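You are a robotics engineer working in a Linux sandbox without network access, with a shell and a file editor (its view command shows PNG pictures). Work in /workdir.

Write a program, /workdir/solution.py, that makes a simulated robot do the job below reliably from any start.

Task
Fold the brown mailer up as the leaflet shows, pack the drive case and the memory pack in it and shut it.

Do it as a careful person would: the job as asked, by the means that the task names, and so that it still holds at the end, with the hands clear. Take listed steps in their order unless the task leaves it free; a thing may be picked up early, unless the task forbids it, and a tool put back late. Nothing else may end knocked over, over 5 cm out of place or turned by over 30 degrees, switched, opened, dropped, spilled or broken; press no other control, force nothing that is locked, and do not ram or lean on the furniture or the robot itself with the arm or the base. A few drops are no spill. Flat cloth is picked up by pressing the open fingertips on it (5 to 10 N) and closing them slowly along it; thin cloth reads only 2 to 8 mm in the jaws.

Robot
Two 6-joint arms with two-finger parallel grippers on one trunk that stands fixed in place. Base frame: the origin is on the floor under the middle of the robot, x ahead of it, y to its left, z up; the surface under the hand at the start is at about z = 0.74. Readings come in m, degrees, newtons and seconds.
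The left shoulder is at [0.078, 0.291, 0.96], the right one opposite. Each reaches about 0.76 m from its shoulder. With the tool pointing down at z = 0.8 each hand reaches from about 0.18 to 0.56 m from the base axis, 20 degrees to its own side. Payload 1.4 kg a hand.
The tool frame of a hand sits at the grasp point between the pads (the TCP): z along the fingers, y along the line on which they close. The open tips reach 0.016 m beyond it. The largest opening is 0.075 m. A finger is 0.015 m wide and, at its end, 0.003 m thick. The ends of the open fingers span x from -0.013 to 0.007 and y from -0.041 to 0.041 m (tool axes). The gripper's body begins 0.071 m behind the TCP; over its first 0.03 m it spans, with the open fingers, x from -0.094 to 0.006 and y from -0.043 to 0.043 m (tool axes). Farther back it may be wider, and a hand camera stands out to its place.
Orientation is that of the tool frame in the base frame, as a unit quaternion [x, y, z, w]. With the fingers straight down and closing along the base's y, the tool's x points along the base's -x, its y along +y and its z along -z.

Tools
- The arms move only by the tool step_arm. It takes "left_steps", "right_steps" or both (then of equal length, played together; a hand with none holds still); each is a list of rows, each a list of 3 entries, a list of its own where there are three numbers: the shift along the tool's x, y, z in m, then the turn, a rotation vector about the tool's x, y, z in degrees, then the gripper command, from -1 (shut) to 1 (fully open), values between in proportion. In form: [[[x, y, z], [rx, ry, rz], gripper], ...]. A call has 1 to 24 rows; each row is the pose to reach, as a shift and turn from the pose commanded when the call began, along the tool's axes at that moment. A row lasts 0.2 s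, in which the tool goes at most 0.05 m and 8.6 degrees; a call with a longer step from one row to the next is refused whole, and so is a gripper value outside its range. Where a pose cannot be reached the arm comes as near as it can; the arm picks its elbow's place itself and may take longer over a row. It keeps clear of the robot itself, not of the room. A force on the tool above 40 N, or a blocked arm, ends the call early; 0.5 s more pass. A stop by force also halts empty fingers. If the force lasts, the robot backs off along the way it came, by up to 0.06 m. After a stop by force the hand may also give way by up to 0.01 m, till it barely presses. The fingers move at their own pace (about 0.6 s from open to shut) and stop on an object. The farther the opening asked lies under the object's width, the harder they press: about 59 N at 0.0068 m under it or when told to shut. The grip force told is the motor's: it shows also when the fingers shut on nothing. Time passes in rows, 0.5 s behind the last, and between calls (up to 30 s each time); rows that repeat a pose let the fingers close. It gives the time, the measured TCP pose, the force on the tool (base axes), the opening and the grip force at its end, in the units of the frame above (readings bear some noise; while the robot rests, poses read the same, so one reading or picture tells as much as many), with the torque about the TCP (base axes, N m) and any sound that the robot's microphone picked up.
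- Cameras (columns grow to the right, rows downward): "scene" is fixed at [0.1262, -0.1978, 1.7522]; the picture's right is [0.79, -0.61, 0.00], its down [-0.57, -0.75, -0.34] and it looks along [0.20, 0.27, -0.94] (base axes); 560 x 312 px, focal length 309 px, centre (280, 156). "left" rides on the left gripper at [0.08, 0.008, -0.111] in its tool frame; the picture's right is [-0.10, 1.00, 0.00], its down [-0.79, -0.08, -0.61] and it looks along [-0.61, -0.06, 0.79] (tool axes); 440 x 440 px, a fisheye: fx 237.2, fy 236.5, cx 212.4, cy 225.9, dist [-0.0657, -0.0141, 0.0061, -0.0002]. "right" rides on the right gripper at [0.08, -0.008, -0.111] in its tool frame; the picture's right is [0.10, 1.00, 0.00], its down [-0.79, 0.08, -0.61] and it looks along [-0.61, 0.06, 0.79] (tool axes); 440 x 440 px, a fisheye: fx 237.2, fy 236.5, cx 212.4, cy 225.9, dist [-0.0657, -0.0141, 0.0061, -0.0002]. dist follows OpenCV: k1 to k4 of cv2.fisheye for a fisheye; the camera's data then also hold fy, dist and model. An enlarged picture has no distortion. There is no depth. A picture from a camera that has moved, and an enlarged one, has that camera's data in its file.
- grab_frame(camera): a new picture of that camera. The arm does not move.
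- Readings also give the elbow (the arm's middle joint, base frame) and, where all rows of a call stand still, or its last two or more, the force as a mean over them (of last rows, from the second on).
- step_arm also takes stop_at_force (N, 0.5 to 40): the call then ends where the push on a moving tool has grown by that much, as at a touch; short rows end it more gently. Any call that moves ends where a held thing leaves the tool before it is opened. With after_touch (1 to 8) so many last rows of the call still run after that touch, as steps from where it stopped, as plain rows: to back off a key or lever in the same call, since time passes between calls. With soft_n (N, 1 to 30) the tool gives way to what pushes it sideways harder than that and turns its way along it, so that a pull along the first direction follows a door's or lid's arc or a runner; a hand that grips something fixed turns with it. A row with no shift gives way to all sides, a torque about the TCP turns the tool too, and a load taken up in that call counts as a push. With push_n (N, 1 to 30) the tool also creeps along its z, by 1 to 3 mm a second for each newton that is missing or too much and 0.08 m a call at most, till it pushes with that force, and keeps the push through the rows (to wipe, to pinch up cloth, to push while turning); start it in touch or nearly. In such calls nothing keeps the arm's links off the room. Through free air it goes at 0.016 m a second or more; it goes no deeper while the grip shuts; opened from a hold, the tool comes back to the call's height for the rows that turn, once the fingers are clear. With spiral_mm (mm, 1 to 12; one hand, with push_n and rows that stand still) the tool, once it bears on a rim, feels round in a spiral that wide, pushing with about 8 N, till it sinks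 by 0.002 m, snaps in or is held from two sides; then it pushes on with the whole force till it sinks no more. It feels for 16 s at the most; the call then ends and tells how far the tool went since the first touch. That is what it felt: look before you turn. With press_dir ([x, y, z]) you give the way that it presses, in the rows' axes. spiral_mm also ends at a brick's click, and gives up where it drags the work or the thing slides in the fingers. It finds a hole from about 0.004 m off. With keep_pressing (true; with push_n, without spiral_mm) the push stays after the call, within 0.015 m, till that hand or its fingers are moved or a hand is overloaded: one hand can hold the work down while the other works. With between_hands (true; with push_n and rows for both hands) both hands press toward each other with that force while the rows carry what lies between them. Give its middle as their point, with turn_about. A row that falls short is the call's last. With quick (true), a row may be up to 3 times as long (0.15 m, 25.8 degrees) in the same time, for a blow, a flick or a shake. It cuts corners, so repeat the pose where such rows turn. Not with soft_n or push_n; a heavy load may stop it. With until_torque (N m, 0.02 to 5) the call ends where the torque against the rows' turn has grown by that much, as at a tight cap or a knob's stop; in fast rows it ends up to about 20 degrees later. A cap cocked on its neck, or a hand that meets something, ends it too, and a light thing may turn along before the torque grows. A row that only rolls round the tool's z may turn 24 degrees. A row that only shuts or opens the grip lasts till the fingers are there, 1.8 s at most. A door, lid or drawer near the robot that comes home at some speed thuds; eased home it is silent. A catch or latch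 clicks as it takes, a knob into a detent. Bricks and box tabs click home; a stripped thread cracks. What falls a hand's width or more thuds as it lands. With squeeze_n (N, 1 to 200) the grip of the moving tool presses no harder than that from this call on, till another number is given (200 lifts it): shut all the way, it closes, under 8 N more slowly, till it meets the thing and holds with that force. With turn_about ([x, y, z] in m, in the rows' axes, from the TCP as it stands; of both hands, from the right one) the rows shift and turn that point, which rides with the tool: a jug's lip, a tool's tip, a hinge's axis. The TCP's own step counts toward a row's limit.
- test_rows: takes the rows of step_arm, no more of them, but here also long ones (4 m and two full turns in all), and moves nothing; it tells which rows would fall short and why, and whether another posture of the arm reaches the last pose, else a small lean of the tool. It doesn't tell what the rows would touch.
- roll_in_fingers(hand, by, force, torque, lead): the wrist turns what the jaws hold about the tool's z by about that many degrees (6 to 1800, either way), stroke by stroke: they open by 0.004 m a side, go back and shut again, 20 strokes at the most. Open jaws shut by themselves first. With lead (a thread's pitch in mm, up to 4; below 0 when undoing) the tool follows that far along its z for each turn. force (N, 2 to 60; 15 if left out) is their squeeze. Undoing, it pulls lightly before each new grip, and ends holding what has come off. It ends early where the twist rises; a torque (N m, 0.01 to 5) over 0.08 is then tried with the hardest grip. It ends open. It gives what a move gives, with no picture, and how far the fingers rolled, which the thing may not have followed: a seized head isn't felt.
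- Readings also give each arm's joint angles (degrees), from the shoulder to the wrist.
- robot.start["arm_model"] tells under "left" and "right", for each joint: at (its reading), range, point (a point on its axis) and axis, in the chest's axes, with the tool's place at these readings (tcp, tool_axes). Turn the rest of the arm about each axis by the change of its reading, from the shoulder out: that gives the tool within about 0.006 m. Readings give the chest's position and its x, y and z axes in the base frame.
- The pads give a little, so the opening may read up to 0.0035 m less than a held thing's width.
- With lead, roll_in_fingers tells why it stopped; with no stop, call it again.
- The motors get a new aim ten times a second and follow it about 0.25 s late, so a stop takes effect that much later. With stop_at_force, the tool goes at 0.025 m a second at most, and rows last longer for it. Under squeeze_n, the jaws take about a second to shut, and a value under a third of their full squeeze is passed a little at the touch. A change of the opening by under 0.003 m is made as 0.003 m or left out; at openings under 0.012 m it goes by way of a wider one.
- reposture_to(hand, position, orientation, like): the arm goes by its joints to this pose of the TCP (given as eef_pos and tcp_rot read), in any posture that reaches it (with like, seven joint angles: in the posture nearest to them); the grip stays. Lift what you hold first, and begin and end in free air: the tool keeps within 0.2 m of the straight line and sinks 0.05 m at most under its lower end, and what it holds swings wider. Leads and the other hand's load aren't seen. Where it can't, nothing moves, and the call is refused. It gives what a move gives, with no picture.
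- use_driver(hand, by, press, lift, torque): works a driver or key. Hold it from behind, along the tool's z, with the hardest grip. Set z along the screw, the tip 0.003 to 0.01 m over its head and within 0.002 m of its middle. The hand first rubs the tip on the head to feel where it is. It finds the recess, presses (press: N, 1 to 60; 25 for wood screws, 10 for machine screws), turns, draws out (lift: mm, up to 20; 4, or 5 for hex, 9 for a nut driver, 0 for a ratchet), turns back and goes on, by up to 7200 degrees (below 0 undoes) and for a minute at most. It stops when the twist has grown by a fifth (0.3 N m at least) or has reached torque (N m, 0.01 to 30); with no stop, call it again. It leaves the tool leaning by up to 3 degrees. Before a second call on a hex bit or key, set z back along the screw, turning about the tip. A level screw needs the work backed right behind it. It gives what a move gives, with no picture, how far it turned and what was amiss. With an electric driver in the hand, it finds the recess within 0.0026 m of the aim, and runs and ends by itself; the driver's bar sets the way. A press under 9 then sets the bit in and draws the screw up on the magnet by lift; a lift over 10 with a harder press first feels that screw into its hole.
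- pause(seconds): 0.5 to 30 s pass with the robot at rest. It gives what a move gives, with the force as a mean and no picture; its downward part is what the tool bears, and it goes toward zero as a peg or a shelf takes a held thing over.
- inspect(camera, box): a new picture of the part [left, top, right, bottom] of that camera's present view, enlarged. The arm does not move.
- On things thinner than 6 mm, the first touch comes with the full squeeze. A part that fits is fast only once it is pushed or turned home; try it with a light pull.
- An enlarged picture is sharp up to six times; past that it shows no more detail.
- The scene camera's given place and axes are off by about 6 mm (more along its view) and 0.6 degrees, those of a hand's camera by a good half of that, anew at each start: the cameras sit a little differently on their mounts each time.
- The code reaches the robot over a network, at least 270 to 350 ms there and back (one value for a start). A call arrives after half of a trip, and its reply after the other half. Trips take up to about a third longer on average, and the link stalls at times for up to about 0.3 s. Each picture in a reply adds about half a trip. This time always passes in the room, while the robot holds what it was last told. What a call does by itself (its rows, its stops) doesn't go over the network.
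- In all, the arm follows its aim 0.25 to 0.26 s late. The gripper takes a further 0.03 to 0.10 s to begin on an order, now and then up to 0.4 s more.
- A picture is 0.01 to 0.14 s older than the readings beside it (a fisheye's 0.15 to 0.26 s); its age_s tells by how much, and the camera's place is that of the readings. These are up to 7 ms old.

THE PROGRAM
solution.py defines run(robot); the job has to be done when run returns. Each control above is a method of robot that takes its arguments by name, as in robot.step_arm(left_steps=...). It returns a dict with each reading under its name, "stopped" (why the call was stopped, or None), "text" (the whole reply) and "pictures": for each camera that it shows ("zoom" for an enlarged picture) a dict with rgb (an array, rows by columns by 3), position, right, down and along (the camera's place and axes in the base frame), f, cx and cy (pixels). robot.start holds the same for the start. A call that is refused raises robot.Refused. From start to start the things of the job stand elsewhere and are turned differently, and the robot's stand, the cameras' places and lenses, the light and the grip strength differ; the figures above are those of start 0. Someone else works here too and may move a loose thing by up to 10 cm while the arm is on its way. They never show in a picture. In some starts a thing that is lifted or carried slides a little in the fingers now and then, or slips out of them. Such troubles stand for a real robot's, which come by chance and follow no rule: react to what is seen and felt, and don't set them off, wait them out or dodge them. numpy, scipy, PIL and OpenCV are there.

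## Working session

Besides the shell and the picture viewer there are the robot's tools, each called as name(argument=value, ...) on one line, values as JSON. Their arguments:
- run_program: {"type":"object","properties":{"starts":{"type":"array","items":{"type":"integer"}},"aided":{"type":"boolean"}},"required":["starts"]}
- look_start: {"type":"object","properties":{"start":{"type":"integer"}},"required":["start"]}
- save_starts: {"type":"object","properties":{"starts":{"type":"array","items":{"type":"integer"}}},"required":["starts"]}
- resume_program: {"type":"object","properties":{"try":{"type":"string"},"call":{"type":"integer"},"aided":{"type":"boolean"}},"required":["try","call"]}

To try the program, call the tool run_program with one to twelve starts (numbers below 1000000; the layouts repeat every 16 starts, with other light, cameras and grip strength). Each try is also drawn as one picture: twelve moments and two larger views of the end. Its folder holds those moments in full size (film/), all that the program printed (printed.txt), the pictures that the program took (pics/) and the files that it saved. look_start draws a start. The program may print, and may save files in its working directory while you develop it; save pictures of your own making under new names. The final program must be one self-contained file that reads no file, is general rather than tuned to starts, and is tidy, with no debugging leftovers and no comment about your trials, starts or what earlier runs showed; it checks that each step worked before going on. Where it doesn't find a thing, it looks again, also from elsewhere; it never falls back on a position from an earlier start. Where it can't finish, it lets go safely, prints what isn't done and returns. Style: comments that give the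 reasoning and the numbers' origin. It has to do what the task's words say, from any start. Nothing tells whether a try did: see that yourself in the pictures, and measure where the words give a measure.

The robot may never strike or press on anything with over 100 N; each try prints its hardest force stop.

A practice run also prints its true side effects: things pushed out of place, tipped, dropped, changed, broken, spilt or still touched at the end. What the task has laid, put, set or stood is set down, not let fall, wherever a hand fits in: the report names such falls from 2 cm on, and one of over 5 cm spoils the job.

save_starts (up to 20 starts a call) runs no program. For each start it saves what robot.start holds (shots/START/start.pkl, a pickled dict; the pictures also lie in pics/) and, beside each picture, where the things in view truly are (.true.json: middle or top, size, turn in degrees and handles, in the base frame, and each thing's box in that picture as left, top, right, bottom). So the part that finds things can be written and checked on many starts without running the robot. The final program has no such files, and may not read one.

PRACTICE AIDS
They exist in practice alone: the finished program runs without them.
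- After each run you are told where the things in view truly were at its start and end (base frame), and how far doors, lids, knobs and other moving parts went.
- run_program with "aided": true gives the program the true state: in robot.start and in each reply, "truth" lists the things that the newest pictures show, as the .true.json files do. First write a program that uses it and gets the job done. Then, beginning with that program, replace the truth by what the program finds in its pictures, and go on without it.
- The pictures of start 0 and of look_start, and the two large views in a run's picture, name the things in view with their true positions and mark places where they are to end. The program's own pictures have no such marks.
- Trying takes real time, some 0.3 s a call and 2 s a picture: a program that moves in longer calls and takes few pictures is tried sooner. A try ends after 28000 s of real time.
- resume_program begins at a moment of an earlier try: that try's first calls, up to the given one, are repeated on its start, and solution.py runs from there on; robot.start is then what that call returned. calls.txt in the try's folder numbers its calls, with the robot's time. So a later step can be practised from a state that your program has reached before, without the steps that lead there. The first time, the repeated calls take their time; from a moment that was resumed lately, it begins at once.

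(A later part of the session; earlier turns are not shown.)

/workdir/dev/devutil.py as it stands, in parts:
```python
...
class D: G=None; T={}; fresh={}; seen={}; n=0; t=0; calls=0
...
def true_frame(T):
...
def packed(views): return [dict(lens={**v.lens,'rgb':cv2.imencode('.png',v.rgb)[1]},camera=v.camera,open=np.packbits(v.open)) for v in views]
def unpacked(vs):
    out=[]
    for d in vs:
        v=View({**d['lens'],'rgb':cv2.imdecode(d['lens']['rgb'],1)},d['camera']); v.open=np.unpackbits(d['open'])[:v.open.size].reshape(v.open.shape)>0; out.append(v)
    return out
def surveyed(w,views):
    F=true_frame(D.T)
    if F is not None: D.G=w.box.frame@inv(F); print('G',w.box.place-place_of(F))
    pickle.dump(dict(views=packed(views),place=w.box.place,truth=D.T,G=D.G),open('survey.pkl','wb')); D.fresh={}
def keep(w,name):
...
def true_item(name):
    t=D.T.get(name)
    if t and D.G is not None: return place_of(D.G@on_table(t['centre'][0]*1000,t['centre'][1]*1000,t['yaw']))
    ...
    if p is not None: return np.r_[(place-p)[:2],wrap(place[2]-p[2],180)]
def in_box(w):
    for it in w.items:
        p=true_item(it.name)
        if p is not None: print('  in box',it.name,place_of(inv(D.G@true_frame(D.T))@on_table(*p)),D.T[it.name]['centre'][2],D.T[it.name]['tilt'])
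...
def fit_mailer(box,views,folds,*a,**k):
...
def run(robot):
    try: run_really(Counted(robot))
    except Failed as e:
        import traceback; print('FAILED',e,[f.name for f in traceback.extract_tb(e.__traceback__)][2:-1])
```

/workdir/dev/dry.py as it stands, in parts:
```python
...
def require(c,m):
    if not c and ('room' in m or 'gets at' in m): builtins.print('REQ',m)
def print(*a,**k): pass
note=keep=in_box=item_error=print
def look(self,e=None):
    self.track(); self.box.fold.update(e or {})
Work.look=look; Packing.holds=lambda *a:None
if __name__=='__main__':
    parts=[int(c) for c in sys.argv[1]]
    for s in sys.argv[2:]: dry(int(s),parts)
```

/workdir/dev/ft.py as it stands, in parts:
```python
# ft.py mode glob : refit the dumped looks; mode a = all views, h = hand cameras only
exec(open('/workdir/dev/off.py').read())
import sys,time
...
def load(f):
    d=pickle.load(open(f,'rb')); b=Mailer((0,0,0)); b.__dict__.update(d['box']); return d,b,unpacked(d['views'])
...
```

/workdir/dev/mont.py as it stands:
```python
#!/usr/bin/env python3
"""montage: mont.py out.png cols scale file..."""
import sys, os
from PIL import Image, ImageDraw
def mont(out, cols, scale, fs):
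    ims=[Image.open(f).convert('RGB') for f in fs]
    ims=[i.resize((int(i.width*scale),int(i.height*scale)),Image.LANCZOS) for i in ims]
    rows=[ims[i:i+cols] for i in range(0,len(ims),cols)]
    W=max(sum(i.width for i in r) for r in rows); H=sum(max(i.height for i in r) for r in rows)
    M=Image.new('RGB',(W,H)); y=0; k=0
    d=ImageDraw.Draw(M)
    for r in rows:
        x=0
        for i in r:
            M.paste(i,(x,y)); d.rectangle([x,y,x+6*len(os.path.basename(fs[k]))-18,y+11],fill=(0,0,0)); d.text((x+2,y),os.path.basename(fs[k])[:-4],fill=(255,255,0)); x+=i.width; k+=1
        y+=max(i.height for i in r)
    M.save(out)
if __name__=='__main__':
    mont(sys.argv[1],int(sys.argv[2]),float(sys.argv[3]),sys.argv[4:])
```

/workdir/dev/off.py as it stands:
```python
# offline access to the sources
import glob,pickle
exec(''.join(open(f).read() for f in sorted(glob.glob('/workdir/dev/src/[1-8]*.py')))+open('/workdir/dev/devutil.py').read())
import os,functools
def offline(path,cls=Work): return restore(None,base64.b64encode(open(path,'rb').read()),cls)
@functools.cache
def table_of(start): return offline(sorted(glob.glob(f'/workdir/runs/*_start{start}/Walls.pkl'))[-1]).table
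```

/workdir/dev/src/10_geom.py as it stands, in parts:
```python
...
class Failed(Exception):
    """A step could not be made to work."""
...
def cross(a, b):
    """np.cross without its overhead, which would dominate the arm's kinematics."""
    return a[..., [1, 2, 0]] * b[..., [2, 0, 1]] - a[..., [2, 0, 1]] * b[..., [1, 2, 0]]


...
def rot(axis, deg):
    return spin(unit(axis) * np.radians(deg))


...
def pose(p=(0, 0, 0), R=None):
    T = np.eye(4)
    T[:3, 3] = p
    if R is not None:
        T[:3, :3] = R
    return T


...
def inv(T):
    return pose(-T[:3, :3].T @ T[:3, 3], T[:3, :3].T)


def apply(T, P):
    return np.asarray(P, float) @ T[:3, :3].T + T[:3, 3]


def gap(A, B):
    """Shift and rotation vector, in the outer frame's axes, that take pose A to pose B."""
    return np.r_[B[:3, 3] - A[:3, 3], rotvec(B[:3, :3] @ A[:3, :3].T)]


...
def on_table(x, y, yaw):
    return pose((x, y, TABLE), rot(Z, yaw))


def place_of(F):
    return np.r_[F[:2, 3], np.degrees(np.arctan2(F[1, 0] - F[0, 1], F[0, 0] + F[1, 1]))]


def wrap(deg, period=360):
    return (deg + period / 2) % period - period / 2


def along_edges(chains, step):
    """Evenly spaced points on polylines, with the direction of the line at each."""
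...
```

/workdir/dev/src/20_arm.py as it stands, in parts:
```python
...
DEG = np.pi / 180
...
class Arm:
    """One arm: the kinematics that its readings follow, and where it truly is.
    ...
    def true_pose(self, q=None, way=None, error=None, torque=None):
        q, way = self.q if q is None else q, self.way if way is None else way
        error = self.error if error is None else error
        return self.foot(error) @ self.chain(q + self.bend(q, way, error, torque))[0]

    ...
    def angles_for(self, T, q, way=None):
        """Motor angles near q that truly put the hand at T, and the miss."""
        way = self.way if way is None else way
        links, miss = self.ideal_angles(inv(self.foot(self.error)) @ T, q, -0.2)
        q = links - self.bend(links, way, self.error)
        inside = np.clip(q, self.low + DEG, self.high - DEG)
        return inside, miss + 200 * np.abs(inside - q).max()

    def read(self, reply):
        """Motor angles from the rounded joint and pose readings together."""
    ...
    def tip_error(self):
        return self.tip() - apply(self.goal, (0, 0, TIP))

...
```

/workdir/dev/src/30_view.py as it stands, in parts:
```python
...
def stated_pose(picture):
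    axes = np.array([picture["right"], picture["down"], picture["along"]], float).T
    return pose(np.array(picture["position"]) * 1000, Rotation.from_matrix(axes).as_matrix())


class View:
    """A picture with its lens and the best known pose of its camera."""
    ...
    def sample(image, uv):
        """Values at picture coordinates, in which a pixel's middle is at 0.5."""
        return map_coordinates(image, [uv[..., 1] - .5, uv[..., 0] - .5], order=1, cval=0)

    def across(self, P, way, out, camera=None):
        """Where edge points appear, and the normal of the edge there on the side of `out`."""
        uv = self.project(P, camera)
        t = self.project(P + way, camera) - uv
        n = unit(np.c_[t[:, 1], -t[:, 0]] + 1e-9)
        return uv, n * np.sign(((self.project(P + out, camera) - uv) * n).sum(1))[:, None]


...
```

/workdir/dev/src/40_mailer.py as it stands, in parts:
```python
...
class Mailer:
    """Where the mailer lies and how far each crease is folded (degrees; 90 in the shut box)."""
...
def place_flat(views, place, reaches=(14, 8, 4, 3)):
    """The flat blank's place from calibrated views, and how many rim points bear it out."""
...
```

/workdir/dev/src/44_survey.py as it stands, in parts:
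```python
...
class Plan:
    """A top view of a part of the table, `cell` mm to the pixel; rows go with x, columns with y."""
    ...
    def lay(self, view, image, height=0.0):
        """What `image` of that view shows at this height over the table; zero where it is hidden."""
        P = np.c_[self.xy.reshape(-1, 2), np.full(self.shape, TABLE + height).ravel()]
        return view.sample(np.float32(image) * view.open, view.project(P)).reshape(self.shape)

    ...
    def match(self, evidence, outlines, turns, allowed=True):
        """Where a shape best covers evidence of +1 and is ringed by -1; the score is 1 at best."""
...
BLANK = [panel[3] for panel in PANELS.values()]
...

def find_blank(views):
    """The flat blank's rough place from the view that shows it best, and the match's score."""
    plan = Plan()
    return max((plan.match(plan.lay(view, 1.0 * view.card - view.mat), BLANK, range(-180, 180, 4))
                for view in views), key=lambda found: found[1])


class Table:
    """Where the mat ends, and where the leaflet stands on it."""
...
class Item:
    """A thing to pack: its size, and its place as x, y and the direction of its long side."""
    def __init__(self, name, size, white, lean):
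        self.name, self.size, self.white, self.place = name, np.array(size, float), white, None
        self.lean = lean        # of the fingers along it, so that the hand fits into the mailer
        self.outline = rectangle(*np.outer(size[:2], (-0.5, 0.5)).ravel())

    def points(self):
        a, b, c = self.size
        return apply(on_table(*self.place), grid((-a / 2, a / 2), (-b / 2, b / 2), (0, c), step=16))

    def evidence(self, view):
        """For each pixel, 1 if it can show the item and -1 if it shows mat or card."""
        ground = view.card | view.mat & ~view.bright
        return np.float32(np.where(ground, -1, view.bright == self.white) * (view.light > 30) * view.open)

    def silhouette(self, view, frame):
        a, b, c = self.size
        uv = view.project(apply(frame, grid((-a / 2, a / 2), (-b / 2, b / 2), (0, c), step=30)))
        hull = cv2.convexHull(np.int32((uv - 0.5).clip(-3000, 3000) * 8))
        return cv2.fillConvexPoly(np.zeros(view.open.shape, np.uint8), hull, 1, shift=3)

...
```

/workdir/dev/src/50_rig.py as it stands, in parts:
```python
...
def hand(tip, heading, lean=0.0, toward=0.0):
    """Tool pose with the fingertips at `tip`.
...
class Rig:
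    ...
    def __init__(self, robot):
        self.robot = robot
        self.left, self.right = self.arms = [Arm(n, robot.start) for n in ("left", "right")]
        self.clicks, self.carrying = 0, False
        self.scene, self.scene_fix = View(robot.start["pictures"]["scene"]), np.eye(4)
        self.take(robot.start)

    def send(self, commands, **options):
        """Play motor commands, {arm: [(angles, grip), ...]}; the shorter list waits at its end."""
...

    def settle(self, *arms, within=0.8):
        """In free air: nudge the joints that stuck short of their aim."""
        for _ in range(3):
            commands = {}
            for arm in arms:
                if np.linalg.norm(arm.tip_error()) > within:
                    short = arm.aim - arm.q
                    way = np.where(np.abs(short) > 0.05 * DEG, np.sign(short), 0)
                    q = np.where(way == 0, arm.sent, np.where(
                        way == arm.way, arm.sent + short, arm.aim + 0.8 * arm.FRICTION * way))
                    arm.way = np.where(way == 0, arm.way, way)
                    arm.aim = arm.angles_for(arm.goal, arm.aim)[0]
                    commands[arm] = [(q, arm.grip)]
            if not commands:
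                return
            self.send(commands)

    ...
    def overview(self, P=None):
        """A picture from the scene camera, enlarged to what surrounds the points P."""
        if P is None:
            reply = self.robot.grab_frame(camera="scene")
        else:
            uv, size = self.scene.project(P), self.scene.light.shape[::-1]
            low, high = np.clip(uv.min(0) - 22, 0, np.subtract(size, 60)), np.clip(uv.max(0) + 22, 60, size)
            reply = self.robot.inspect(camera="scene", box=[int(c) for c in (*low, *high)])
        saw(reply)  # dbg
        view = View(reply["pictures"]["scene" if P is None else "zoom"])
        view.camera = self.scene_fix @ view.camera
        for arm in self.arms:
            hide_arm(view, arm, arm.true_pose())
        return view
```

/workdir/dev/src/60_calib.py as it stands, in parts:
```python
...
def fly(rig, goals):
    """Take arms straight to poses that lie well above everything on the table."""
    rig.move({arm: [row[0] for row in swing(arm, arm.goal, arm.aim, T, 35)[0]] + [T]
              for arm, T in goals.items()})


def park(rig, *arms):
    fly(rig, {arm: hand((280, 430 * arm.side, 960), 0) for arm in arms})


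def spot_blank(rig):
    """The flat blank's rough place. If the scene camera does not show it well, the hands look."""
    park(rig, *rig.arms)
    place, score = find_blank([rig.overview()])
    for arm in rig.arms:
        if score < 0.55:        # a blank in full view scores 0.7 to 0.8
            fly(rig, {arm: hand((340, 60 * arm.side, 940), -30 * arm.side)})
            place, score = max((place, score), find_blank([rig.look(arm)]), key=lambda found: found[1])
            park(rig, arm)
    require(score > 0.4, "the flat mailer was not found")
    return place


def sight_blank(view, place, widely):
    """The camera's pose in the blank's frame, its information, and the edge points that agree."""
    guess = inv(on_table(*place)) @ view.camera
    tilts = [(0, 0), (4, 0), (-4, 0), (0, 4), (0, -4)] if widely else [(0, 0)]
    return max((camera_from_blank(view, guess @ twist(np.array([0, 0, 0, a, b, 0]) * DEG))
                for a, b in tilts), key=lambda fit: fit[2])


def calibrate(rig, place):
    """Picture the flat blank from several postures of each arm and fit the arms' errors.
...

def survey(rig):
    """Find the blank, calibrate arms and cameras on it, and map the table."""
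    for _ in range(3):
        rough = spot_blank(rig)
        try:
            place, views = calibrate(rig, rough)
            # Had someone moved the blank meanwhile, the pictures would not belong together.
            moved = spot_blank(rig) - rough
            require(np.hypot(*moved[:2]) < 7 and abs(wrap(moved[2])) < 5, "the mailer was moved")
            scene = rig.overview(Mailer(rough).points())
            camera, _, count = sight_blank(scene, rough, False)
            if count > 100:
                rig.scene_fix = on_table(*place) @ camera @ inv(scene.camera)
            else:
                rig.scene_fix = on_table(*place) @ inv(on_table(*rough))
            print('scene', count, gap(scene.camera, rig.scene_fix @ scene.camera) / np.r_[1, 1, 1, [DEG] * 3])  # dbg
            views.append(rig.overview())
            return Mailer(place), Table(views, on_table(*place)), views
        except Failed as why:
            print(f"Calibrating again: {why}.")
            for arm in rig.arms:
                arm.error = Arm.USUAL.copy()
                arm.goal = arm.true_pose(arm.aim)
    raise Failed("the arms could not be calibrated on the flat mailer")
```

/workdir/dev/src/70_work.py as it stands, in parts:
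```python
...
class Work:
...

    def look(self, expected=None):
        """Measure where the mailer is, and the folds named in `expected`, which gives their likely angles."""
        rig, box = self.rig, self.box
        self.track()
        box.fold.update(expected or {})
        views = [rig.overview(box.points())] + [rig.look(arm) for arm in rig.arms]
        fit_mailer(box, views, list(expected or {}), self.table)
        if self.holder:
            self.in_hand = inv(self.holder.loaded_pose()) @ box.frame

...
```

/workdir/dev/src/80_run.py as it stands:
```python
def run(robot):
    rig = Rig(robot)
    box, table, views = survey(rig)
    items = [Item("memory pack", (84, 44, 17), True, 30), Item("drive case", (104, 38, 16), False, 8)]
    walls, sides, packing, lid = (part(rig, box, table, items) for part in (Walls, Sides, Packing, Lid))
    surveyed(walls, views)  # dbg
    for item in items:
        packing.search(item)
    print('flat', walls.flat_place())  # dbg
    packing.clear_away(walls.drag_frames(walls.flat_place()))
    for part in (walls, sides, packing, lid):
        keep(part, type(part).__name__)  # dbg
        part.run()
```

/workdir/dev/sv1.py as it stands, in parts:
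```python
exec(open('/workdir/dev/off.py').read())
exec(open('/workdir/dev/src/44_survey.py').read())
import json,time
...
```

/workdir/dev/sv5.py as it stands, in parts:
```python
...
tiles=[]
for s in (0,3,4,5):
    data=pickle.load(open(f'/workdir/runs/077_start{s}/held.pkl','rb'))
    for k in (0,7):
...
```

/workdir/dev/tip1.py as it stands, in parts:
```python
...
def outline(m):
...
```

resume_program(try="075_start0", call=278, aided=true)

```text
start 0: the program ran to its end; ended at 587 s after 1 calls; force stops 0; side effects: memory pack is still touched; picture: runs/081_start0/film.png
truly, at the start (base frame, m): brown mailer middle [0.354, 0.054, 0.741], turned -101.0 degrees; drive case middle [0.408, 0.379, 0.748], turned 37.0 degrees; brown mailer inside top [0.358, 0.053, 0.743], turned -101.0 degrees; memory pack middle [0.419, -0.237, 0.748], turned 175.0 degrees; brown mailer left front ear middle [0.295, 0.182, 0.741], turned to -0.0 degrees (shut 90.0, open 0.0); brown mailer left outer wall middle [0.378, 0.175, 0.741], turned to -0.0 degrees (shut 90.0, open 0.0); brown mailer front wall middle [0.271, 0.07, 0.741], turned to 0.0 degrees (shut 90.0, open 0.0); brown mailer left wall top middle [0.385, 0.209, 0.741], turned to 0.0 degrees (shut 90.0, open 0.0); brown mailer left inner wall middle [0.391, 0.241, 0.741], turned to 0.0 degrees (shut 90.0, open 0.0); brown mailer left back ear middle [0.458, 0.149, 0.741], turned to 0.0 degrees (shut 90.0, open 0.0); brown mailer back wall middle [0.437, 0.037, 0.741], turned to -0.0 degrees (shut 90.0, open 0.0); brown mailer right front ear middle [0.25, -0.041, 0.741], turned to -0.0 degrees (shut 90.0, open 0.0); brown mailer right outer wall middle [0.33, -0.068, 0.741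], turned to -0.0 degrees (shut 90.0, open 0.0); brown mailer left lid wing middle [0.539, 0.123, 0.741], turned to 0.0 degrees (shut 90.0, open 0.0); brown mailer right wall top middle [0.323, -0.101, 0.741], turned to 0.0 degrees (shut 90.0, open 0.0); brown mailer right back ear middle [0.413, -0.074, 0.741], turned to 0.0 degrees (shut 90.0, open 0.0)
truly, at the end (base frame, m): brown mailer middle [0.422, 0.006, 0.741], turned -89.0 degrees; drive case middle [0.408, 0.379, 0.748], turned 37.0 degrees; memory pack middle [0.423, -0.023, 0.774], turned -179.0 degrees; brown mailer front wall middle [0.368, 0.005, 0.772], turned to 90.4 degrees (shut 90.0, open 0.0); brown mailer right inner wall middle [0.423, -0.08, 0.774], turned to 99.1 degrees (shut 90.0, open 0.0); brown mailer right wall top middle [0.423, -0.084, 0.803], turned to 80.2 degrees (shut 90.0, open 0.0); brown mailer right outer wall middle [0.423, -0.087, 0.772], turned to 89.6 degrees (shut 90.0, open 0.0); brown mailer back wall middle [0.476, 0.007, 0.772], turned to 89.1 degrees (shut 90.0, open 0.0); brown mailer lid middle [0.477, 0.007, 0.855], turned to 0.8 degrees (shut 90.0, open 0.0); brown mailer left inner wall middle [0.421, 0.092, 0.774], turned to 100.4 degrees (shut 90.0, open 0.0); brown mailer left wall top middle [0.42, 0.096, 0.803], turned to 78.8 degrees (shut 90.0, open 0.0); brown mailer right lid wing middle [0.478, -0.098, 0.855], turned to 0.0 degrees (shut 90.0, open 0.0); brown mailer left outer wall middle [0.42, 0.099, 0.772], turned to 89.6 degrees (shut 90.0, open 0.0); brown mailer left lid wing middle [0.475, 0.111, 0.855], turned to 1.4 degrees (shut 90.0, open 0.0); brown mailer tuck flap middle [0.477, 0.007, 0.934], turned to 0.2 degrees (shut 90.0, open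 0.0); mailer leaflet middle [0.766, 0.119, 0.873], turned -82.0 degrees
truly, parts that move: brown mailer left front ear turns from 90 (shut) to 0 (open) degrees: -0 at the start, -0 to -0 on the way, -0 at the end; brown mailer left outer wall turns from 90 (shut) to 0 (open) degrees: -0 at the start, -0 to 89.6 on the way, 89.6 at the end; brown mailer front wall turns from 90 (shut) to 0 (open) degrees: 0 at the start, 0 to 90.4 on the way, 90.4 at the end; brown mailer left wall top turns from 90 (shut) to 0 (open) degrees: 0 at the start, 0 to 78.8 on the way, 78.8 at the end; brown mailer left inner wall turns from 90 (shut) to 0 (open) degrees: 0 at the start, 0 to 100.4 on the way, 100.4 at the end; brown mailer left back ear turns from 90 (shut) to 0 (open) degrees: 0 at the start, 0 to 0 on the way, 0 at the end; brown mailer back wall turns from 90 (shut) to 0 (open) degrees: -0 at the start, -0 to 89.1 on the way, 89.1 at the end; brown mailer right front ear turns from 90 (shut) to 0 (open) degrees: -0 at the start, -0 to -0 on the way, -0 at the end
cmd [ 39.3  38.1 100.9  17.8 105.   33.8]
sent [ 39.3  38.1 100.9  17.8 105.   33.8] q [ 39.5  39.2 100.7  18.1 104.6  33.5] aim [ 39.5  39.3 100.4  18.7 104.7  33.4] [ 0.2  0.5 -0.6] [ 1.9  1.4 -0.7]
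```

```bash
cd /workdir && cat > solution.py <<'E'
def run(robot):
    print([l for l in robot.start['text'].split('\n') if not l.startswith(('left','chest'))])
E
```

```text
(no output)
```

resume_program(try="075_start0", call=281, aided=true)

```text
start 0: the program ran to its end; ended at 589 s after 0 calls; force stops 0; side effects: mailer is still touched; memory pack is still touched; picture: runs/082_start0/film.png
truly, at the start (base frame, m): brown mailer middle [0.354, 0.054, 0.741], turned -101.0 degrees; drive case middle [0.408, 0.379, 0.748], turned 37.0 degrees; brown mailer inside top [0.358, 0.053, 0.743], turned -101.0 degrees; memory pack middle [0.419, -0.237, 0.748], turned 175.0 degrees; brown mailer left front ear middle [0.295, 0.182, 0.741], turned to -0.0 degrees (shut 90.0, open 0.0); brown mailer left outer wall middle [0.378, 0.175, 0.741], turned to -0.0 degrees (shut 90.0, open 0.0); brown mailer front wall middle [0.271, 0.07, 0.741], turned to 0.0 degrees (shut 90.0, open 0.0); brown mailer left wall top middle [0.385, 0.209, 0.741], turned to 0.0 degrees (shut 90.0, open 0.0); brown mailer left inner wall middle [0.391, 0.241, 0.741], turned to 0.0 degrees (shut 90.0, open 0.0); brown mailer left back ear middle [0.458, 0.149, 0.741], turned to 0.0 degrees (shut 90.0, open 0.0); brown mailer back wall middle [0.437, 0.037, 0.741], turned to -0.0 degrees (shut 90.0, open 0.0); brown mailer right front ear middle [0.25, -0.041, 0.741], turned to -0.0 degrees (shut 90.0, open 0.0); brown mailer right outer wall middle [0.33, -0.068, 0.741], turned to -0.0 degrees (shut 90.0, open 0.0); brown mailer left lid wing middle [0.539, 0.123, 0.741], turned to 0.0 degrees (shut 90.0, open 0.0); brown mailer right wall top middle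 [0.323, -0.101, 0.741], turned to 0.0 degrees (shut 90.0, open 0.0); brown mailer right back ear middle [0.413, -0.074, 0.741], turned to 0.0 degrees (shut 90.0, open 0.0)
truly, at the end (base frame, m): brown mailer middle [0.413, 0.001, 0.741], turned -87.0 degrees; drive case middle [0.408, 0.379, 0.748], turned 37.0 degrees; memory pack middle [0.405, -0.046, 0.753], turned -178.0 degrees; brown mailer right inner wall middle [0.417, -0.085, 0.774], turned to 99.0 degrees (shut 90.0, open 0.0); brown mailer right outer wall middle [0.418, -0.093, 0.772], turned to 89.6 degrees (shut 90.0, open 0.0); brown mailer front wall middle [0.359, -0.002, 0.772], turned to 90.4 degrees (shut 90.0, open 0.0); brown mailer right wall top middle [0.417, -0.089, 0.803], turned to 80.3 degrees (shut 90.0, open 0.0); brown mailer back wall middle [0.467, 0.004, 0.772], turned to 89.3 degrees (shut 90.0, open 0.0); brown mailer lid middle [0.468, 0.004, 0.855], turned to 0.7 degrees (shut 90.0, open 0.0); brown mailer right lid wing middle [0.473, -0.101, 0.855], turned to 0.0 degrees (shut 90.0, open 0.0); brown mailer left inner wall middle [0.409, 0.087, 0.774], turned to 100.4 degrees (shut 90.0, open 0.0); brown mailer left lid wing middle [0.462, 0.108, 0.855], turned to 1.4 degrees (shut 90.0, open 0.0); brown mailer left outer wall middle [0.408, 0.094, 0.772], turned to 89.6 degrees (shut 90.0, open 0.0); brown mailer left wall top middle [0.409, 0.091, 0.803], turned to 78.8 degrees (shut 90.0, open 0.0); brown mailer tuck flap middle [0.468, 0.004, 0.934], turned to 0.2 degrees (shut 90.0, open 0.0); mailer leaflet middle [0.766, 0.119, 0.873], turned -82.0 degrees
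truly, parts that move: brown mailer left front ear turns from 90 (shut) to 0 (open) degrees: -0 at the start, -0 to -0 on the way, -0 at the end; brown mailer left outer wall turns from 90 (shut) to 0 (open) degrees: -0 at the start, -0 to 89.6 on the way, 89.6 at the end; brown mailer front wall turns from 90 (shut) to 0 (open) degrees: 0 at the start, 0 to 90.4 on the way, 90.4 at the end; brown mailer left wall top turns from 90 (shut) to 0 (open) degrees: 0 at the start, 0 to 78.8 on the way, 78.8 at the end; brown mailer left inner wall turns from 90 (shut) to 0 (open) degrees: 0 at the start, 0 to 100.4 on the way, 100.4 at the end; brown mailer left back ear turns from 90 (shut) to 0 (open) degrees: 0 at the start, 0 to 0 on the way, 0 at the end; brown mailer back wall turns from 90 (shut) to 0 (open) degrees: -0 at the start, -0 to 89.3 on the way, 89.3 at the end; brown mailer right front ear turns from 90 (shut) to 0 (open) degrees: -0 at the start, -0 to -0 on the way, -0 at the end
['t: 589.2', 'right_eef_pos: [0.3954, -0.0535, 0.7559]', 'right_tcp_rot: [-0.049, 0.98, -0.042, 0.187]', 'right_ft_force: [-0.4, -0.3, 14.5]', 'right_ft_torque: [0.33, 0.04, -0.02]', 'right_opening: 0.0429', 'right_grip_force: 16.6', 'right_joint angles: [39.8, 41.6, 0.0, 101.6, 22.0, 106.6, 31.9]', 'right_elbow: [0.2098, -0.175, 1.158]', "right joints allow a turn about the tool's z of: [80.0, -150.0]"]
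```

```bash
cd /workdir
cat runs/077_start1/printed.txt | cut -c1-200; ls runs/077_start1/pics | grep -E 'scene|zoom' | grep png; python3 dev/mont.py pics/m.png 2 1.4 $(ls runs/077_start1/pics/*scene.png | head -2) shots/49/pics/*scene.png shots/17/pics/*scene.png
```

```text
l 265 l 306 l 264 l 263 l 310 l 253 l 243 r 241 r 304 r 292 r 295 r 274 r 285 r 273 calibration [ 446.9 -155.5   35.4] [0.6 1.  0.8 0.9 0.8 0.9] 3.1
Calibrating again: the mailer was moved.
l 265 l 305 l 265 l 261 l 311 l 255 l 242 r 244 r 310 r 291 r 295 r 271 r 284 r 274 calibration [ 446.9 -155.2   35.5] [0.5 1.  0.9 0.8 0.7 1. ] 3.0
Calibrating again: the mailer was moved.
l 262 l 306 l 261 l 261 l 308 l 251 l 244 r 244 r 307 r 293 r 297 r 272 r 284 r 276 calibration [ 447.  -156.    35.4] [1.  1.  0.9 0.9 1.2 1.6] 5.7
Calibrating again: the mailer was moved.
FAILED the arms could not be calibrated on the flat mailer []
000_scene.png
002_scene.png
051_scene.png
061_scene.png
107_scene.png
116_scene.png
159_scene.png
```

View /workdir/pics/m.png

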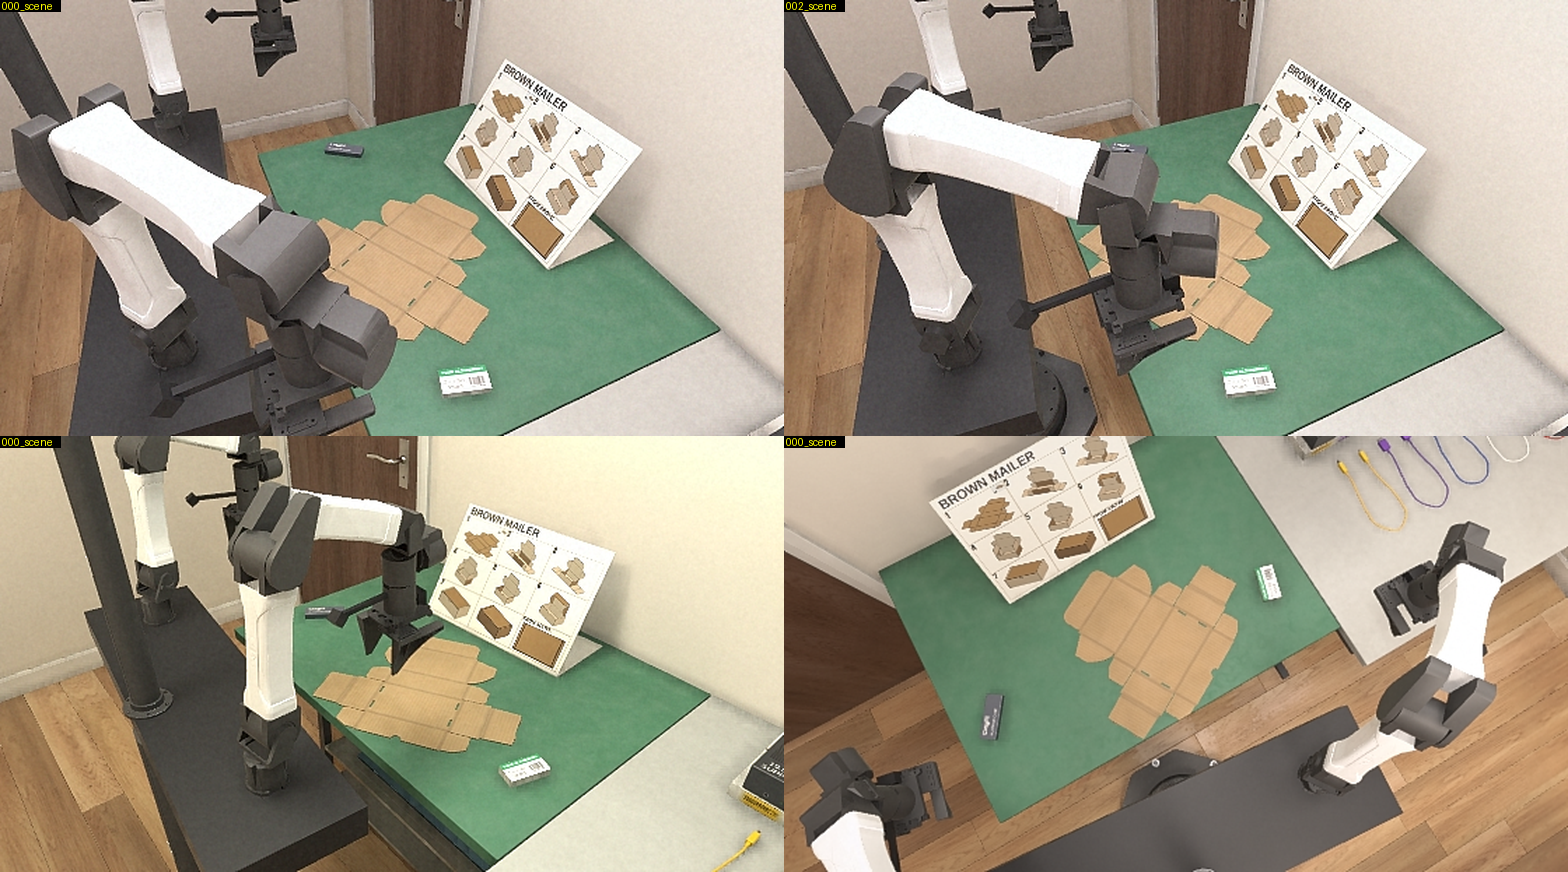

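```bash
cd /workdir && python3 - <<'E'
import json,glob
for s in (0,5):
  for f in glob.glob(f'shots/{s}/pics/*scene.true.json'):
    d=json.load(open(f)); d=d['things'] if isinstance(d,dict) else d
    for t in d:
        if t['name'] in('brown mailer inside','drive case','memory pack','brown mailer','brown mailer lid'): print(t)
E
```

```text
{'name': 'brown mailer', 'centre': [0.354, 0.054, 0.741], 'size': [0.186, 0.108, 0.003], 'yaw': -101.0, 'tilt': 0, 'foot_top_z': [0.74, 0.743], 'box': [262, 133, 315, 193]}
{'name': 'drive case', 'centre': [0.408, 0.379, 0.748], 'size': [0.104, 0.038, 0.016], 'yaw': 37.0, 'tilt': 0, 'foot_top_z': [0.74, 0.756]}
{'name': 'brown mailer inside', 'top': [0.358, 0.053, 0.743], 'size': [0.142, 0.081], 'yaw': -101.0}
{'name': 'memory pack', 'centre': [0.419, -0.237, 0.748], 'size': [0.084, 0.044, 0.017], 'yaw': 175.0, 'tilt': 0, 'foot_top_z': [0.74, 0.757], 'box': [345, 206, 375, 232]}
{'name': 'brown mailer', 'centre': [0.444, -0.136, 0.741], 'size': [0.186, 0.108, 0.003], 'yaw': -117.0, 'tilt': 0, 'foot_top_z': [0.74, 0.743], 'box': [259, 117, 305, 157]}
{'name': 'drive case', 'centre': [0.498, 0.332, 0.748], 'size': [0.104, 0.038, 0.016], 'yaw': -114.0, 'tilt': 0, 'foot_top_z': [0.74, 0.756], 'box': [206, 212, 231, 233]}
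{'name': 'brown mailer inside', 'top': [0.448, -0.137, 0.743], 'size': [0.142, 0.081], 'yaw': -117.0}
{'name': 'memory pack', 'centre': [0.502, -0.405, 0.748], 'size': [0.084, 0.044, 0.017], 'yaw': 39.0, 'tilt': 0, 'foot_top_z': [0.74, 0.757], 'box': [288, 77, 307, 90]}
```

```bash
cd /workdir && python3 dev/mont.py pics/m.png 1 2.2 start0/pics/000_scene.png; ls start0 start0/pics
```

```text
start0:
pics

start0/pics:
000_left.json
000_left.png
000_right.json
000_right.png
000_scene.json
000_scene.png
```

View /workdir/pics/m.png

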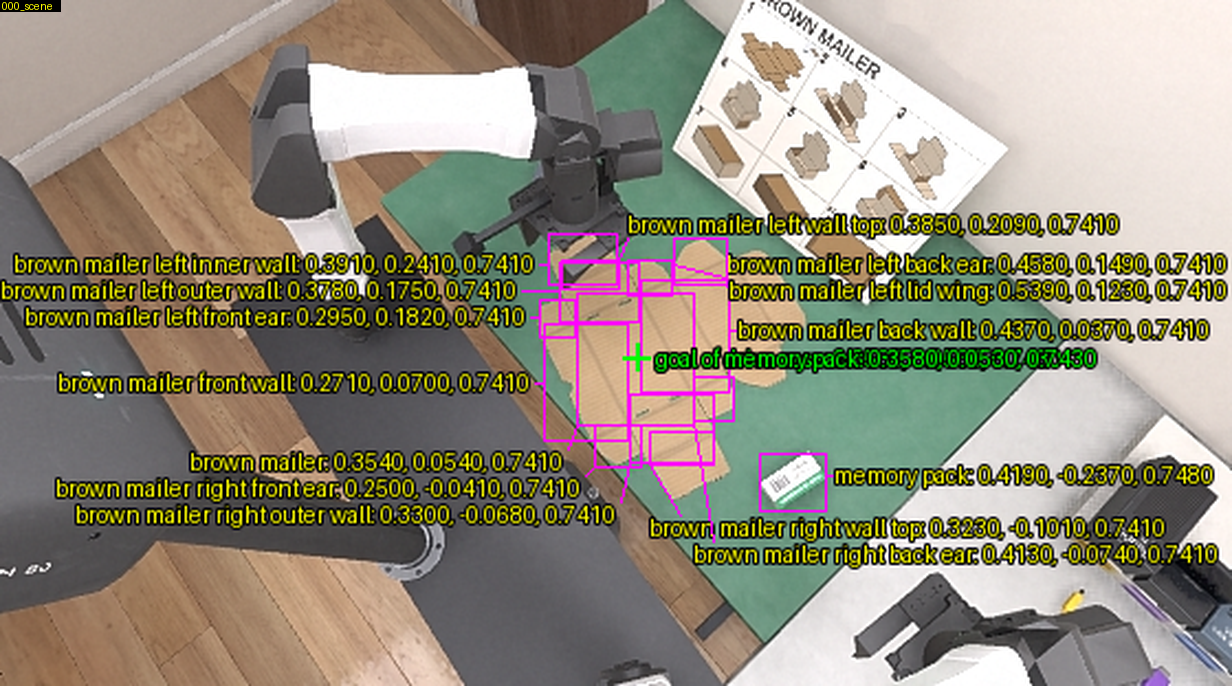

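```bash
cd /workdir && grep -h -E '^over' runs/07[57]_start*/printed.txt | cut -c1-100; grep -n "grab_frame" runs/077_start0/log.txt | grep pick | head; python3 - <<'E'
import pickle
d=pickle.load(open('/workdir/runs/077_start0/held.pkl','rb')); print(len(d), d[0].keys())
E
python3 dev/sv5.py
```

```text
over memory pack [ 422.  -241.2   -6. ] 0.74 [ 6.5 -0.3 -0.5]
over memory pack [ 315.2 -288.9   70.1] 0.71 [ 1.2 -0.   0.7]
over drive case [412.  376.5  36.5] 0.84 [1.9 1.3 0. ]
over memory pack [ 508.7 -349.6   86.2] 0.71 [-0.8  1.3 -0.4]
over drive case [505.  315.5  67.5] 0.81 [ 5.5 -0.6 -0.1]
over memory pack [ 374.4 -294.8   17.7] 0.71 [1.4 2.5 0.2]
over drive case [353. 269.  -1.] 0.75 [ 2.9  0.2 -0.5]
over memory pack [ 422.  -240.5   -5.5] 0.74 [6.4 0.4 0. ]
over drive case [412.5 376.5  36.5] 0.84 [2.1 1.4 0. ]
over memory pack [ 416.7 -241.3   -5.1] 0.73 [4.1 0.6 0.4]
over drive case [413.5 379.2  36.5] 0.83 [2.1 2.  0. ]
over memory pack [ 379.8 -377.8  -52. ] 0.73 [ 5.7 -4.2 -0.2]
over drive case [398.5 302.7  18.5] 0.79 [ 3.3  0.2 -0.7]
over memory pack [ 377.7 -377.2  -52. ] 0.73 [ 5.6 -5.6 -0.2]
over drive case [397.9 304.3  18.8] 0.81 [ 3.7  1.8 -0.4]
over memory pack [ 535.7 -315.3   77.8] 0.7 [ 1.6  3.2 -0.4]
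over drive case [380.5 337.  -44.5] 0.74 [ 3.6 -1.9 -0.7]
over memory pack [ 534.2 -312.3   78. ] 0.7 [1.1 7.2 0.8]
over drive case [377.6 337.3 -44.3] 0.74 [ 2.7 -0.6  0.5]
over memory pack [ 491.7 -404.    38.5] 0.7 [ 1.1  0.5 -0.3]
over drive case [489.5 337.5  66. ] 0.82 [0.1 5.  0.2]
over memory pack [ 488.7 -405.    38.5] 0.7 [1.1 0.5 0.7]
over drive case [487.5 338.5  66. ] 0.83 [0.1 5.  0.2]
442:#40 grab_frame ['look', 'pick', 'run_really', 'run', '<module>', '_run_code'] [('camera', 'right')]
821:#65 grab_frame ['look', 'pick', 'run_really', 'run', '<module>', '_run_code'] [('camera', 'left')]
1200:#90 grab_frame ['look', 'pick', 'run_really', 'run', '<module>', '_run_code'] [('camera', 'right')]
1556:#114 grab_frame ['look', 'pick', 'run_really', 'run', '<module>', '_run_code'] [('camera', 'left')]
28 dict_keys(['views', 'truth', 'G', 'T', 'grasp', 'name'])
```

View /workdir/pics/m.png

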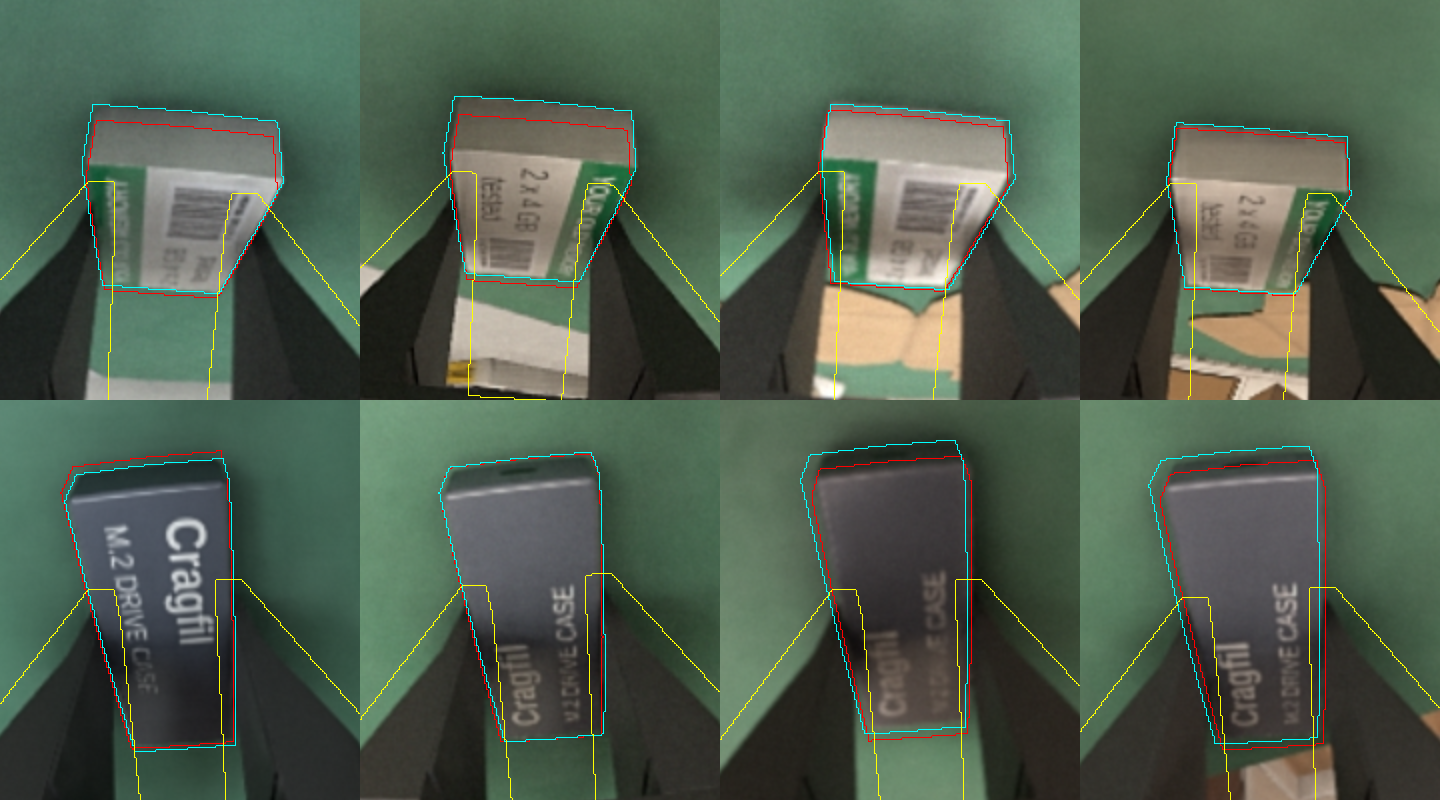

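```bash
cd /workdir && python3 - <<'E'
import re
s=open('dev/src/44_survey.py').read()
i=s.index('    def silhouette(self, view, frame):')
s=s[:i]+'''    def contrast(self, view, image, place):
        """How well the rim of the item's top, at this place, lies on edges of the picture."""
        frame = on_table(*place) @ pose((self.size[2] + self.level) * Z)
        P, way = (np.c_[a, np.zeros(len(a))] for a in along_edges([self.outline + self.outline[:1]], 2))
        way = way @ frame[:3, :3].T
        uv, n = view.across(apply(frame, P), way, cross(way, Z))
        jump = sum(np.abs(view.sample(layer, uv + n) - view.sample(layer, uv - n)) for layer in image)
        return (jump / (jump + 0.15) * view.sample(np.float32(view.open), uv)).sum()

    def find(self, view, plan, allowed=True):
        """The item's place in the plan and the match's score, which is 0.7 to 0.9 where it shows well."""
        place, score = plan.match(plan.lay(view, self.evidence(view), self.level + 0.8 * self.size[2]),
                                  [self.outline], np.arange(-90, 90, 1.5 * plan.cell), allowed)
        # The item's sides are lost in its shadow; only the rim of its top is sharp.
        image = np.log(view.light + 20), view.brown
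        for step in (1, 0.5):
            for axis in rot(Z, place[2]).T[[1, 2, 0]]:
                place = max((place + k * step * axis for k in range(-5, 6)),
                            key=lambda x: self.contrast(view, image, x))
        return place, score


'''
s=s.replace('''        self.lean = lean        # of the fingers along it, so that the hand fits into the mailer
''','''        self.lean = lean        # of the fingers along it, so that the hand fits into the mailer
        self.level = 0.0        # of what it lies on
''')
open('dev/src/44_survey.py','w').write(s)
E
cat > dev/sv7.py <<'E'
exec(open('/workdir/dev/off.py').read())
import json,time
items = {i.name:i for i in [Item("memory pack", (84, 44, 17), True, 30), Item("drive case", (104, 38, 16), False, 8)]}
for s in (0,3,4,5):
    R=f'/workdir/runs/077_start{s}'
    data=pickle.load(open(R+'/held.pkl','rb')); js=[(f,json.load(open(f))) for f in sorted(glob.glob(R+'/pics/*t.json')) if 'true' not in f]
    for d in data[::7]:
        k=[i for i,(f,j) in enumerate(js) if np.allclose(j['position'],d['views'][0]['lens']['position'],atol=1e-5)][0]
        f,j=js[k-1]; j['rgb']=cv2.imread(f[:-4]+'png')[...,::-1]; h=unpacked(d['views'])[0]
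        v=View(j); v.camera=v.camera@inv(stated_pose(h.lens))@h.camera; v.open=h.open
        it=items[d['name']]; t=d['truth']; p=place_of(d['G']@on_table(t['centre'][0]*1000,t['centre'][1]*1000,t['yaw']))
        out=[]
        for view in (v,h):
            t0=time.time(); q,sc=it.find(view,Plan(p[:2]+(3,-4),(170,170),2.0))
            out+=[rot(Z,-p[2])@np.r_[(q-p)[:2],wrap(q[2]-p[2],180)],round(sc,2)]
        print(s,it.name[:5],*out,round(time.time()-t0,1))
E
OMP_NUM_THREADS=1 python3 dev/sv7.py
```

```text
0 memor [0.  0.2 0. ] 0.76 [23.3 -3.6 14.7] 0.43 0.2
0 drive [-1.1 -3.3 -0.5] 0.76 [-1.1 -0.8 -1. ] 0.55 0.2
0 memor [-1.  -0.6  0. ] 0.75 [19.  -2.7 14.2] 0.43 0.2
0 drive [-0.6 -0.8  0. ] 0.76 [-6.1 -0.4 -0.9] 0.57 0.2
3 memor [-2.1  0.9 -0.3] 0.76 [-19.4  -0.4  -5.8] 0.45 0.2
3 drive [0.1 0.8 0.3] 0.72 [ 0.4  1.3 -1.6] 0.55 0.2
3 memor [ 1.3 -1.4 -0.5] 0.76 [-19.8   0.2  -2.8] 0.47 0.2
3 drive [-0.   1.6  0.8] 0.72 [ 0.6  0.4 -0.2] 0.57 0.2
4 memor [-1.3 -0.3  0.8] 0.75 [ 24.3  12.7 -25.4] 0.39 0.2
4 drive [-0.9  1.9 -1.2] 0.7 [ 5.  -2.  -0.2] 0.66 0.2
4 memor [1.5 1.8 0.3] 0.73 [ 18.7  12.7 -26. ] 0.41 0.2
4 drive [0.3 2.1 0.3] 0.71 [ 0.8 -0.7  0.3] 0.66 0.2
5 memor [ 1.2 -0.3  0.5] 0.71 [-68.1 -93.5 -42.1] 0.5 0.2
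5 drive [ 2.1 -0.9 -0.8] 0.75 [ 0.1 -4.4  4.2] 0.6 0.2
5 memor [-0.7 -1.1  0.2] 0.7 [-71.  -92.1 -42. ] 0.49 0.2
5 drive [-0.5 -0.8  0.7] 0.76 [ 2.5  4.4 -5.9] 0.59 0.2
```

```bash
cd /workdir && python3 - <<'E'
def sub(f,a,b,n=1):
    s=open(f).read(); assert s.count(a)>=1,(f,a); open(f,'w').write(s.replace(a,b) if n==0 else s.replace(a,b,n))
f='dev/src/60_calib.py'
sub(f,'''def spot_blank(rig):''','''def look_down(rig, arm):
    """A hand's picture of the middle of the table, from high above."""
    fly(rig, {arm: hand((340, 60 * arm.side, 940), -30 * arm.side)})
    return rig.look(arm)


def spot_blank(rig):''')
sub(f,'''            fly(rig, {arm: hand((340, 60 * arm.side, 940), -30 * arm.side)})
            place, score = max((place, score), find_blank([rig.look(arm)]), key=lambda found: found[1])
''','''            place, score = max((place, score), find_blank(look_down(rig, arm)), key=lambda found: found[1])
''')
sub(f,"find_blank([rig.overview()])","find_blank(rig.overview())")
s=open(f).read(); i=s.index('def survey(rig):')
s=s[:i]+'''def confirm(rig, place):
    """Check that nobody moved the blank between the sights, and set the scene camera right by it.

    Returns that camera's pictures, with each arm in turn out of its way.
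    """
    views, best = [], 120       # rim points; the whole blank gives about 300
    for arm in rig.arms:
        now, count = place_flat([look_down(rig, arm)], place)
        print('confirm', now - place, count)  # dbg
        require(count > 100 and np.hypot(*(now - place)[:2]) < 5, "the mailer was moved")
        view = rig.overview(Mailer(place).points())
        camera, _, count = sight_blank(view, place, False)
        print('scene', count, gap(stated_pose(view.lens), on_table(*place) @ camera) / np.r_[1, 1, 1, [DEG] * 3])  # dbg
        if count > best:
            best, rig.scene_fix = count, on_table(*place) @ camera @ inv(stated_pose(view.lens))
        views.append(rig.overview())
        park(rig, arm)
    return views


def survey(rig):
    """Find the blank, calibrate arms and cameras on it, and map the table."""
    for _ in range(3):
        try:
            place, views = calibrate(rig, spot_blank(rig))
            views += confirm(rig, place)
            surveyed(place, views)  # dbg
            return Mailer(place), Table(views, on_table(*place))
        except Failed as why:
            print(f"Calibrating again: {why}.")
            for arm in rig.arms:
                arm.error = Arm.USUAL.copy()
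                arm.goal = arm.true_pose(arm.aim)
    raise Failed("the arms could not be calibrated on the flat mailer")


'''
open(f,'w').write(s)
f='dev/src/44_survey.py'
sub(f,'''def find_blank(views):
    """The flat blank's rough place from the view that shows it best, and the match's score."""
    plan = Plan()
    return max((plan.match(plan.lay(view, 1.0 * view.card - view.mat), BLANK, range(-180, 180, 4))
                for view in views), key=lambda found: found[1])
''','''def find_blank(view):
    """The flat blank's rough place, and the match's score."""
    plan = Plan()
    return plan.match(plan.lay(view, 1.0 * view.card - view.mat), BLANK, range(-180, 180, 4))
''')
f='dev/src/50_rig.py'
sub(f,'''        self.scene, self.scene_fix = View(robot.start["pictures"]["scene"]), np.eye(4)
''','''        self.scene = View(robot.start["pictures"]["scene"])
        self.scene_fix = None       # sets that camera's stated pose right, once it has seen the blank
''')
sub(f,'''        view.camera = self.scene_fix @ view.camera
''','''        if self.scene_fix is not None:
            view.camera = self.scene_fix @ view.camera
''')
s=open(f).read(); i=s.index('    def settle('); j=s.index('    def look(')
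s=s[:i]+'''    def settle(self, arm):
        """In free air: nudge the joints that stuck short of their aim."""
        for _ in range(3):
            off = np.linalg.norm(arm.tip_error())
            require(off < 12, f"something is in the {arm.name} hand's way")     # friction explains 7 mm
            if off < 0.8:
                return
            short = arm.aim - arm.q
            way = np.where(np.abs(short) > 0.05 * DEG, np.sign(short), 0)
            q = np.where(way == 0, arm.sent, np.where(
                way == arm.way, arm.sent + short, arm.aim + 0.8 * arm.FRICTION * way))
            arm.way = np.where(way == 0, arm.way, way)
            arm.aim = arm.angles_for(arm.goal, arm.aim)[0]
            self.send({arm: [(q, arm.grip)]})

'''+s[j:]
open(f,'w').write(s)
f='dev/src/70_work.py'
sub(f,'''        views = [rig.overview(box.points())] + [rig.look(arm) for arm in rig.arms]
        fit_mailer(box, views, list(expected or {}), self.table)
''','''        views = [] if rig.scene_fix is None else [rig.overview(box.points())]
        fit_mailer(box, views + [rig.look(arm) for arm in rig.arms], list(expected or {}), self.table)
''')
f='dev/src/80_run.py'
sub(f,'box, table, views = survey(rig)','box, table = survey(rig)'); sub(f,"    surveyed(walls, views)  # dbg\n","")
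f='dev/devutil.py'
sub(f,'''def surveyed(w,views):
    F=true_frame(D.T)
    if F is not None: D.G=w.box.frame@inv(F); print('G',w.box.place-place_of(F))
    pickle.dump(dict(views=packed(views),place=w.box.place,''','''def print(*a,**k):
    import builtins
    with open('out.txt','a') as f: builtins.print(*a,**k,file=f)
def surveyed(place,views):
    F=true_frame(D.T)
    if F is not None: D.G=on_table(*place)@inv(F); print('G',place-place_of(F))
    pickle.dump(dict(views=packed(views),place=place,''')
sub(f,"import traceback; print('FAILED',e,[f.name for f in traceback.extract_tb(e.__traceback__)][2:-1])","import traceback,builtins\n        for p in (print,builtins.print): p('FAILED',e,[f.name for f in traceback.extract_tb(e.__traceback__)][2:-1])")
sub(f,"def in_box(w):","""def dump_item(w,item,view,label):
    D.m=getattr(D,'m',0)+1
    pickle.dump(dict(views=packed([view]),name=item.name,label=label,box=w.box.__dict__,place=true_item(item.name),truth=D.T.get(item.name)),open(f'item{D.m:02d}.pkl','wb'))
def in_box(w):""")
sub('dev/off.py',"import os,functools","import os,functools\nfrom builtins import print")
E
grep -n "settle(" dev/src/*.py
```

```text
dev/src/50_rig.py:110:    def settle(self, arm):
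dev/src/77_pack.py:59:        rig.settle(arm)
dev/src/77_pack.py:136:        rig.settle(arm)
dev/src/77_pack.py:160:        rig.settle(arm)
dev/src/78_lid.py:121:        rig.settle(arm)
```

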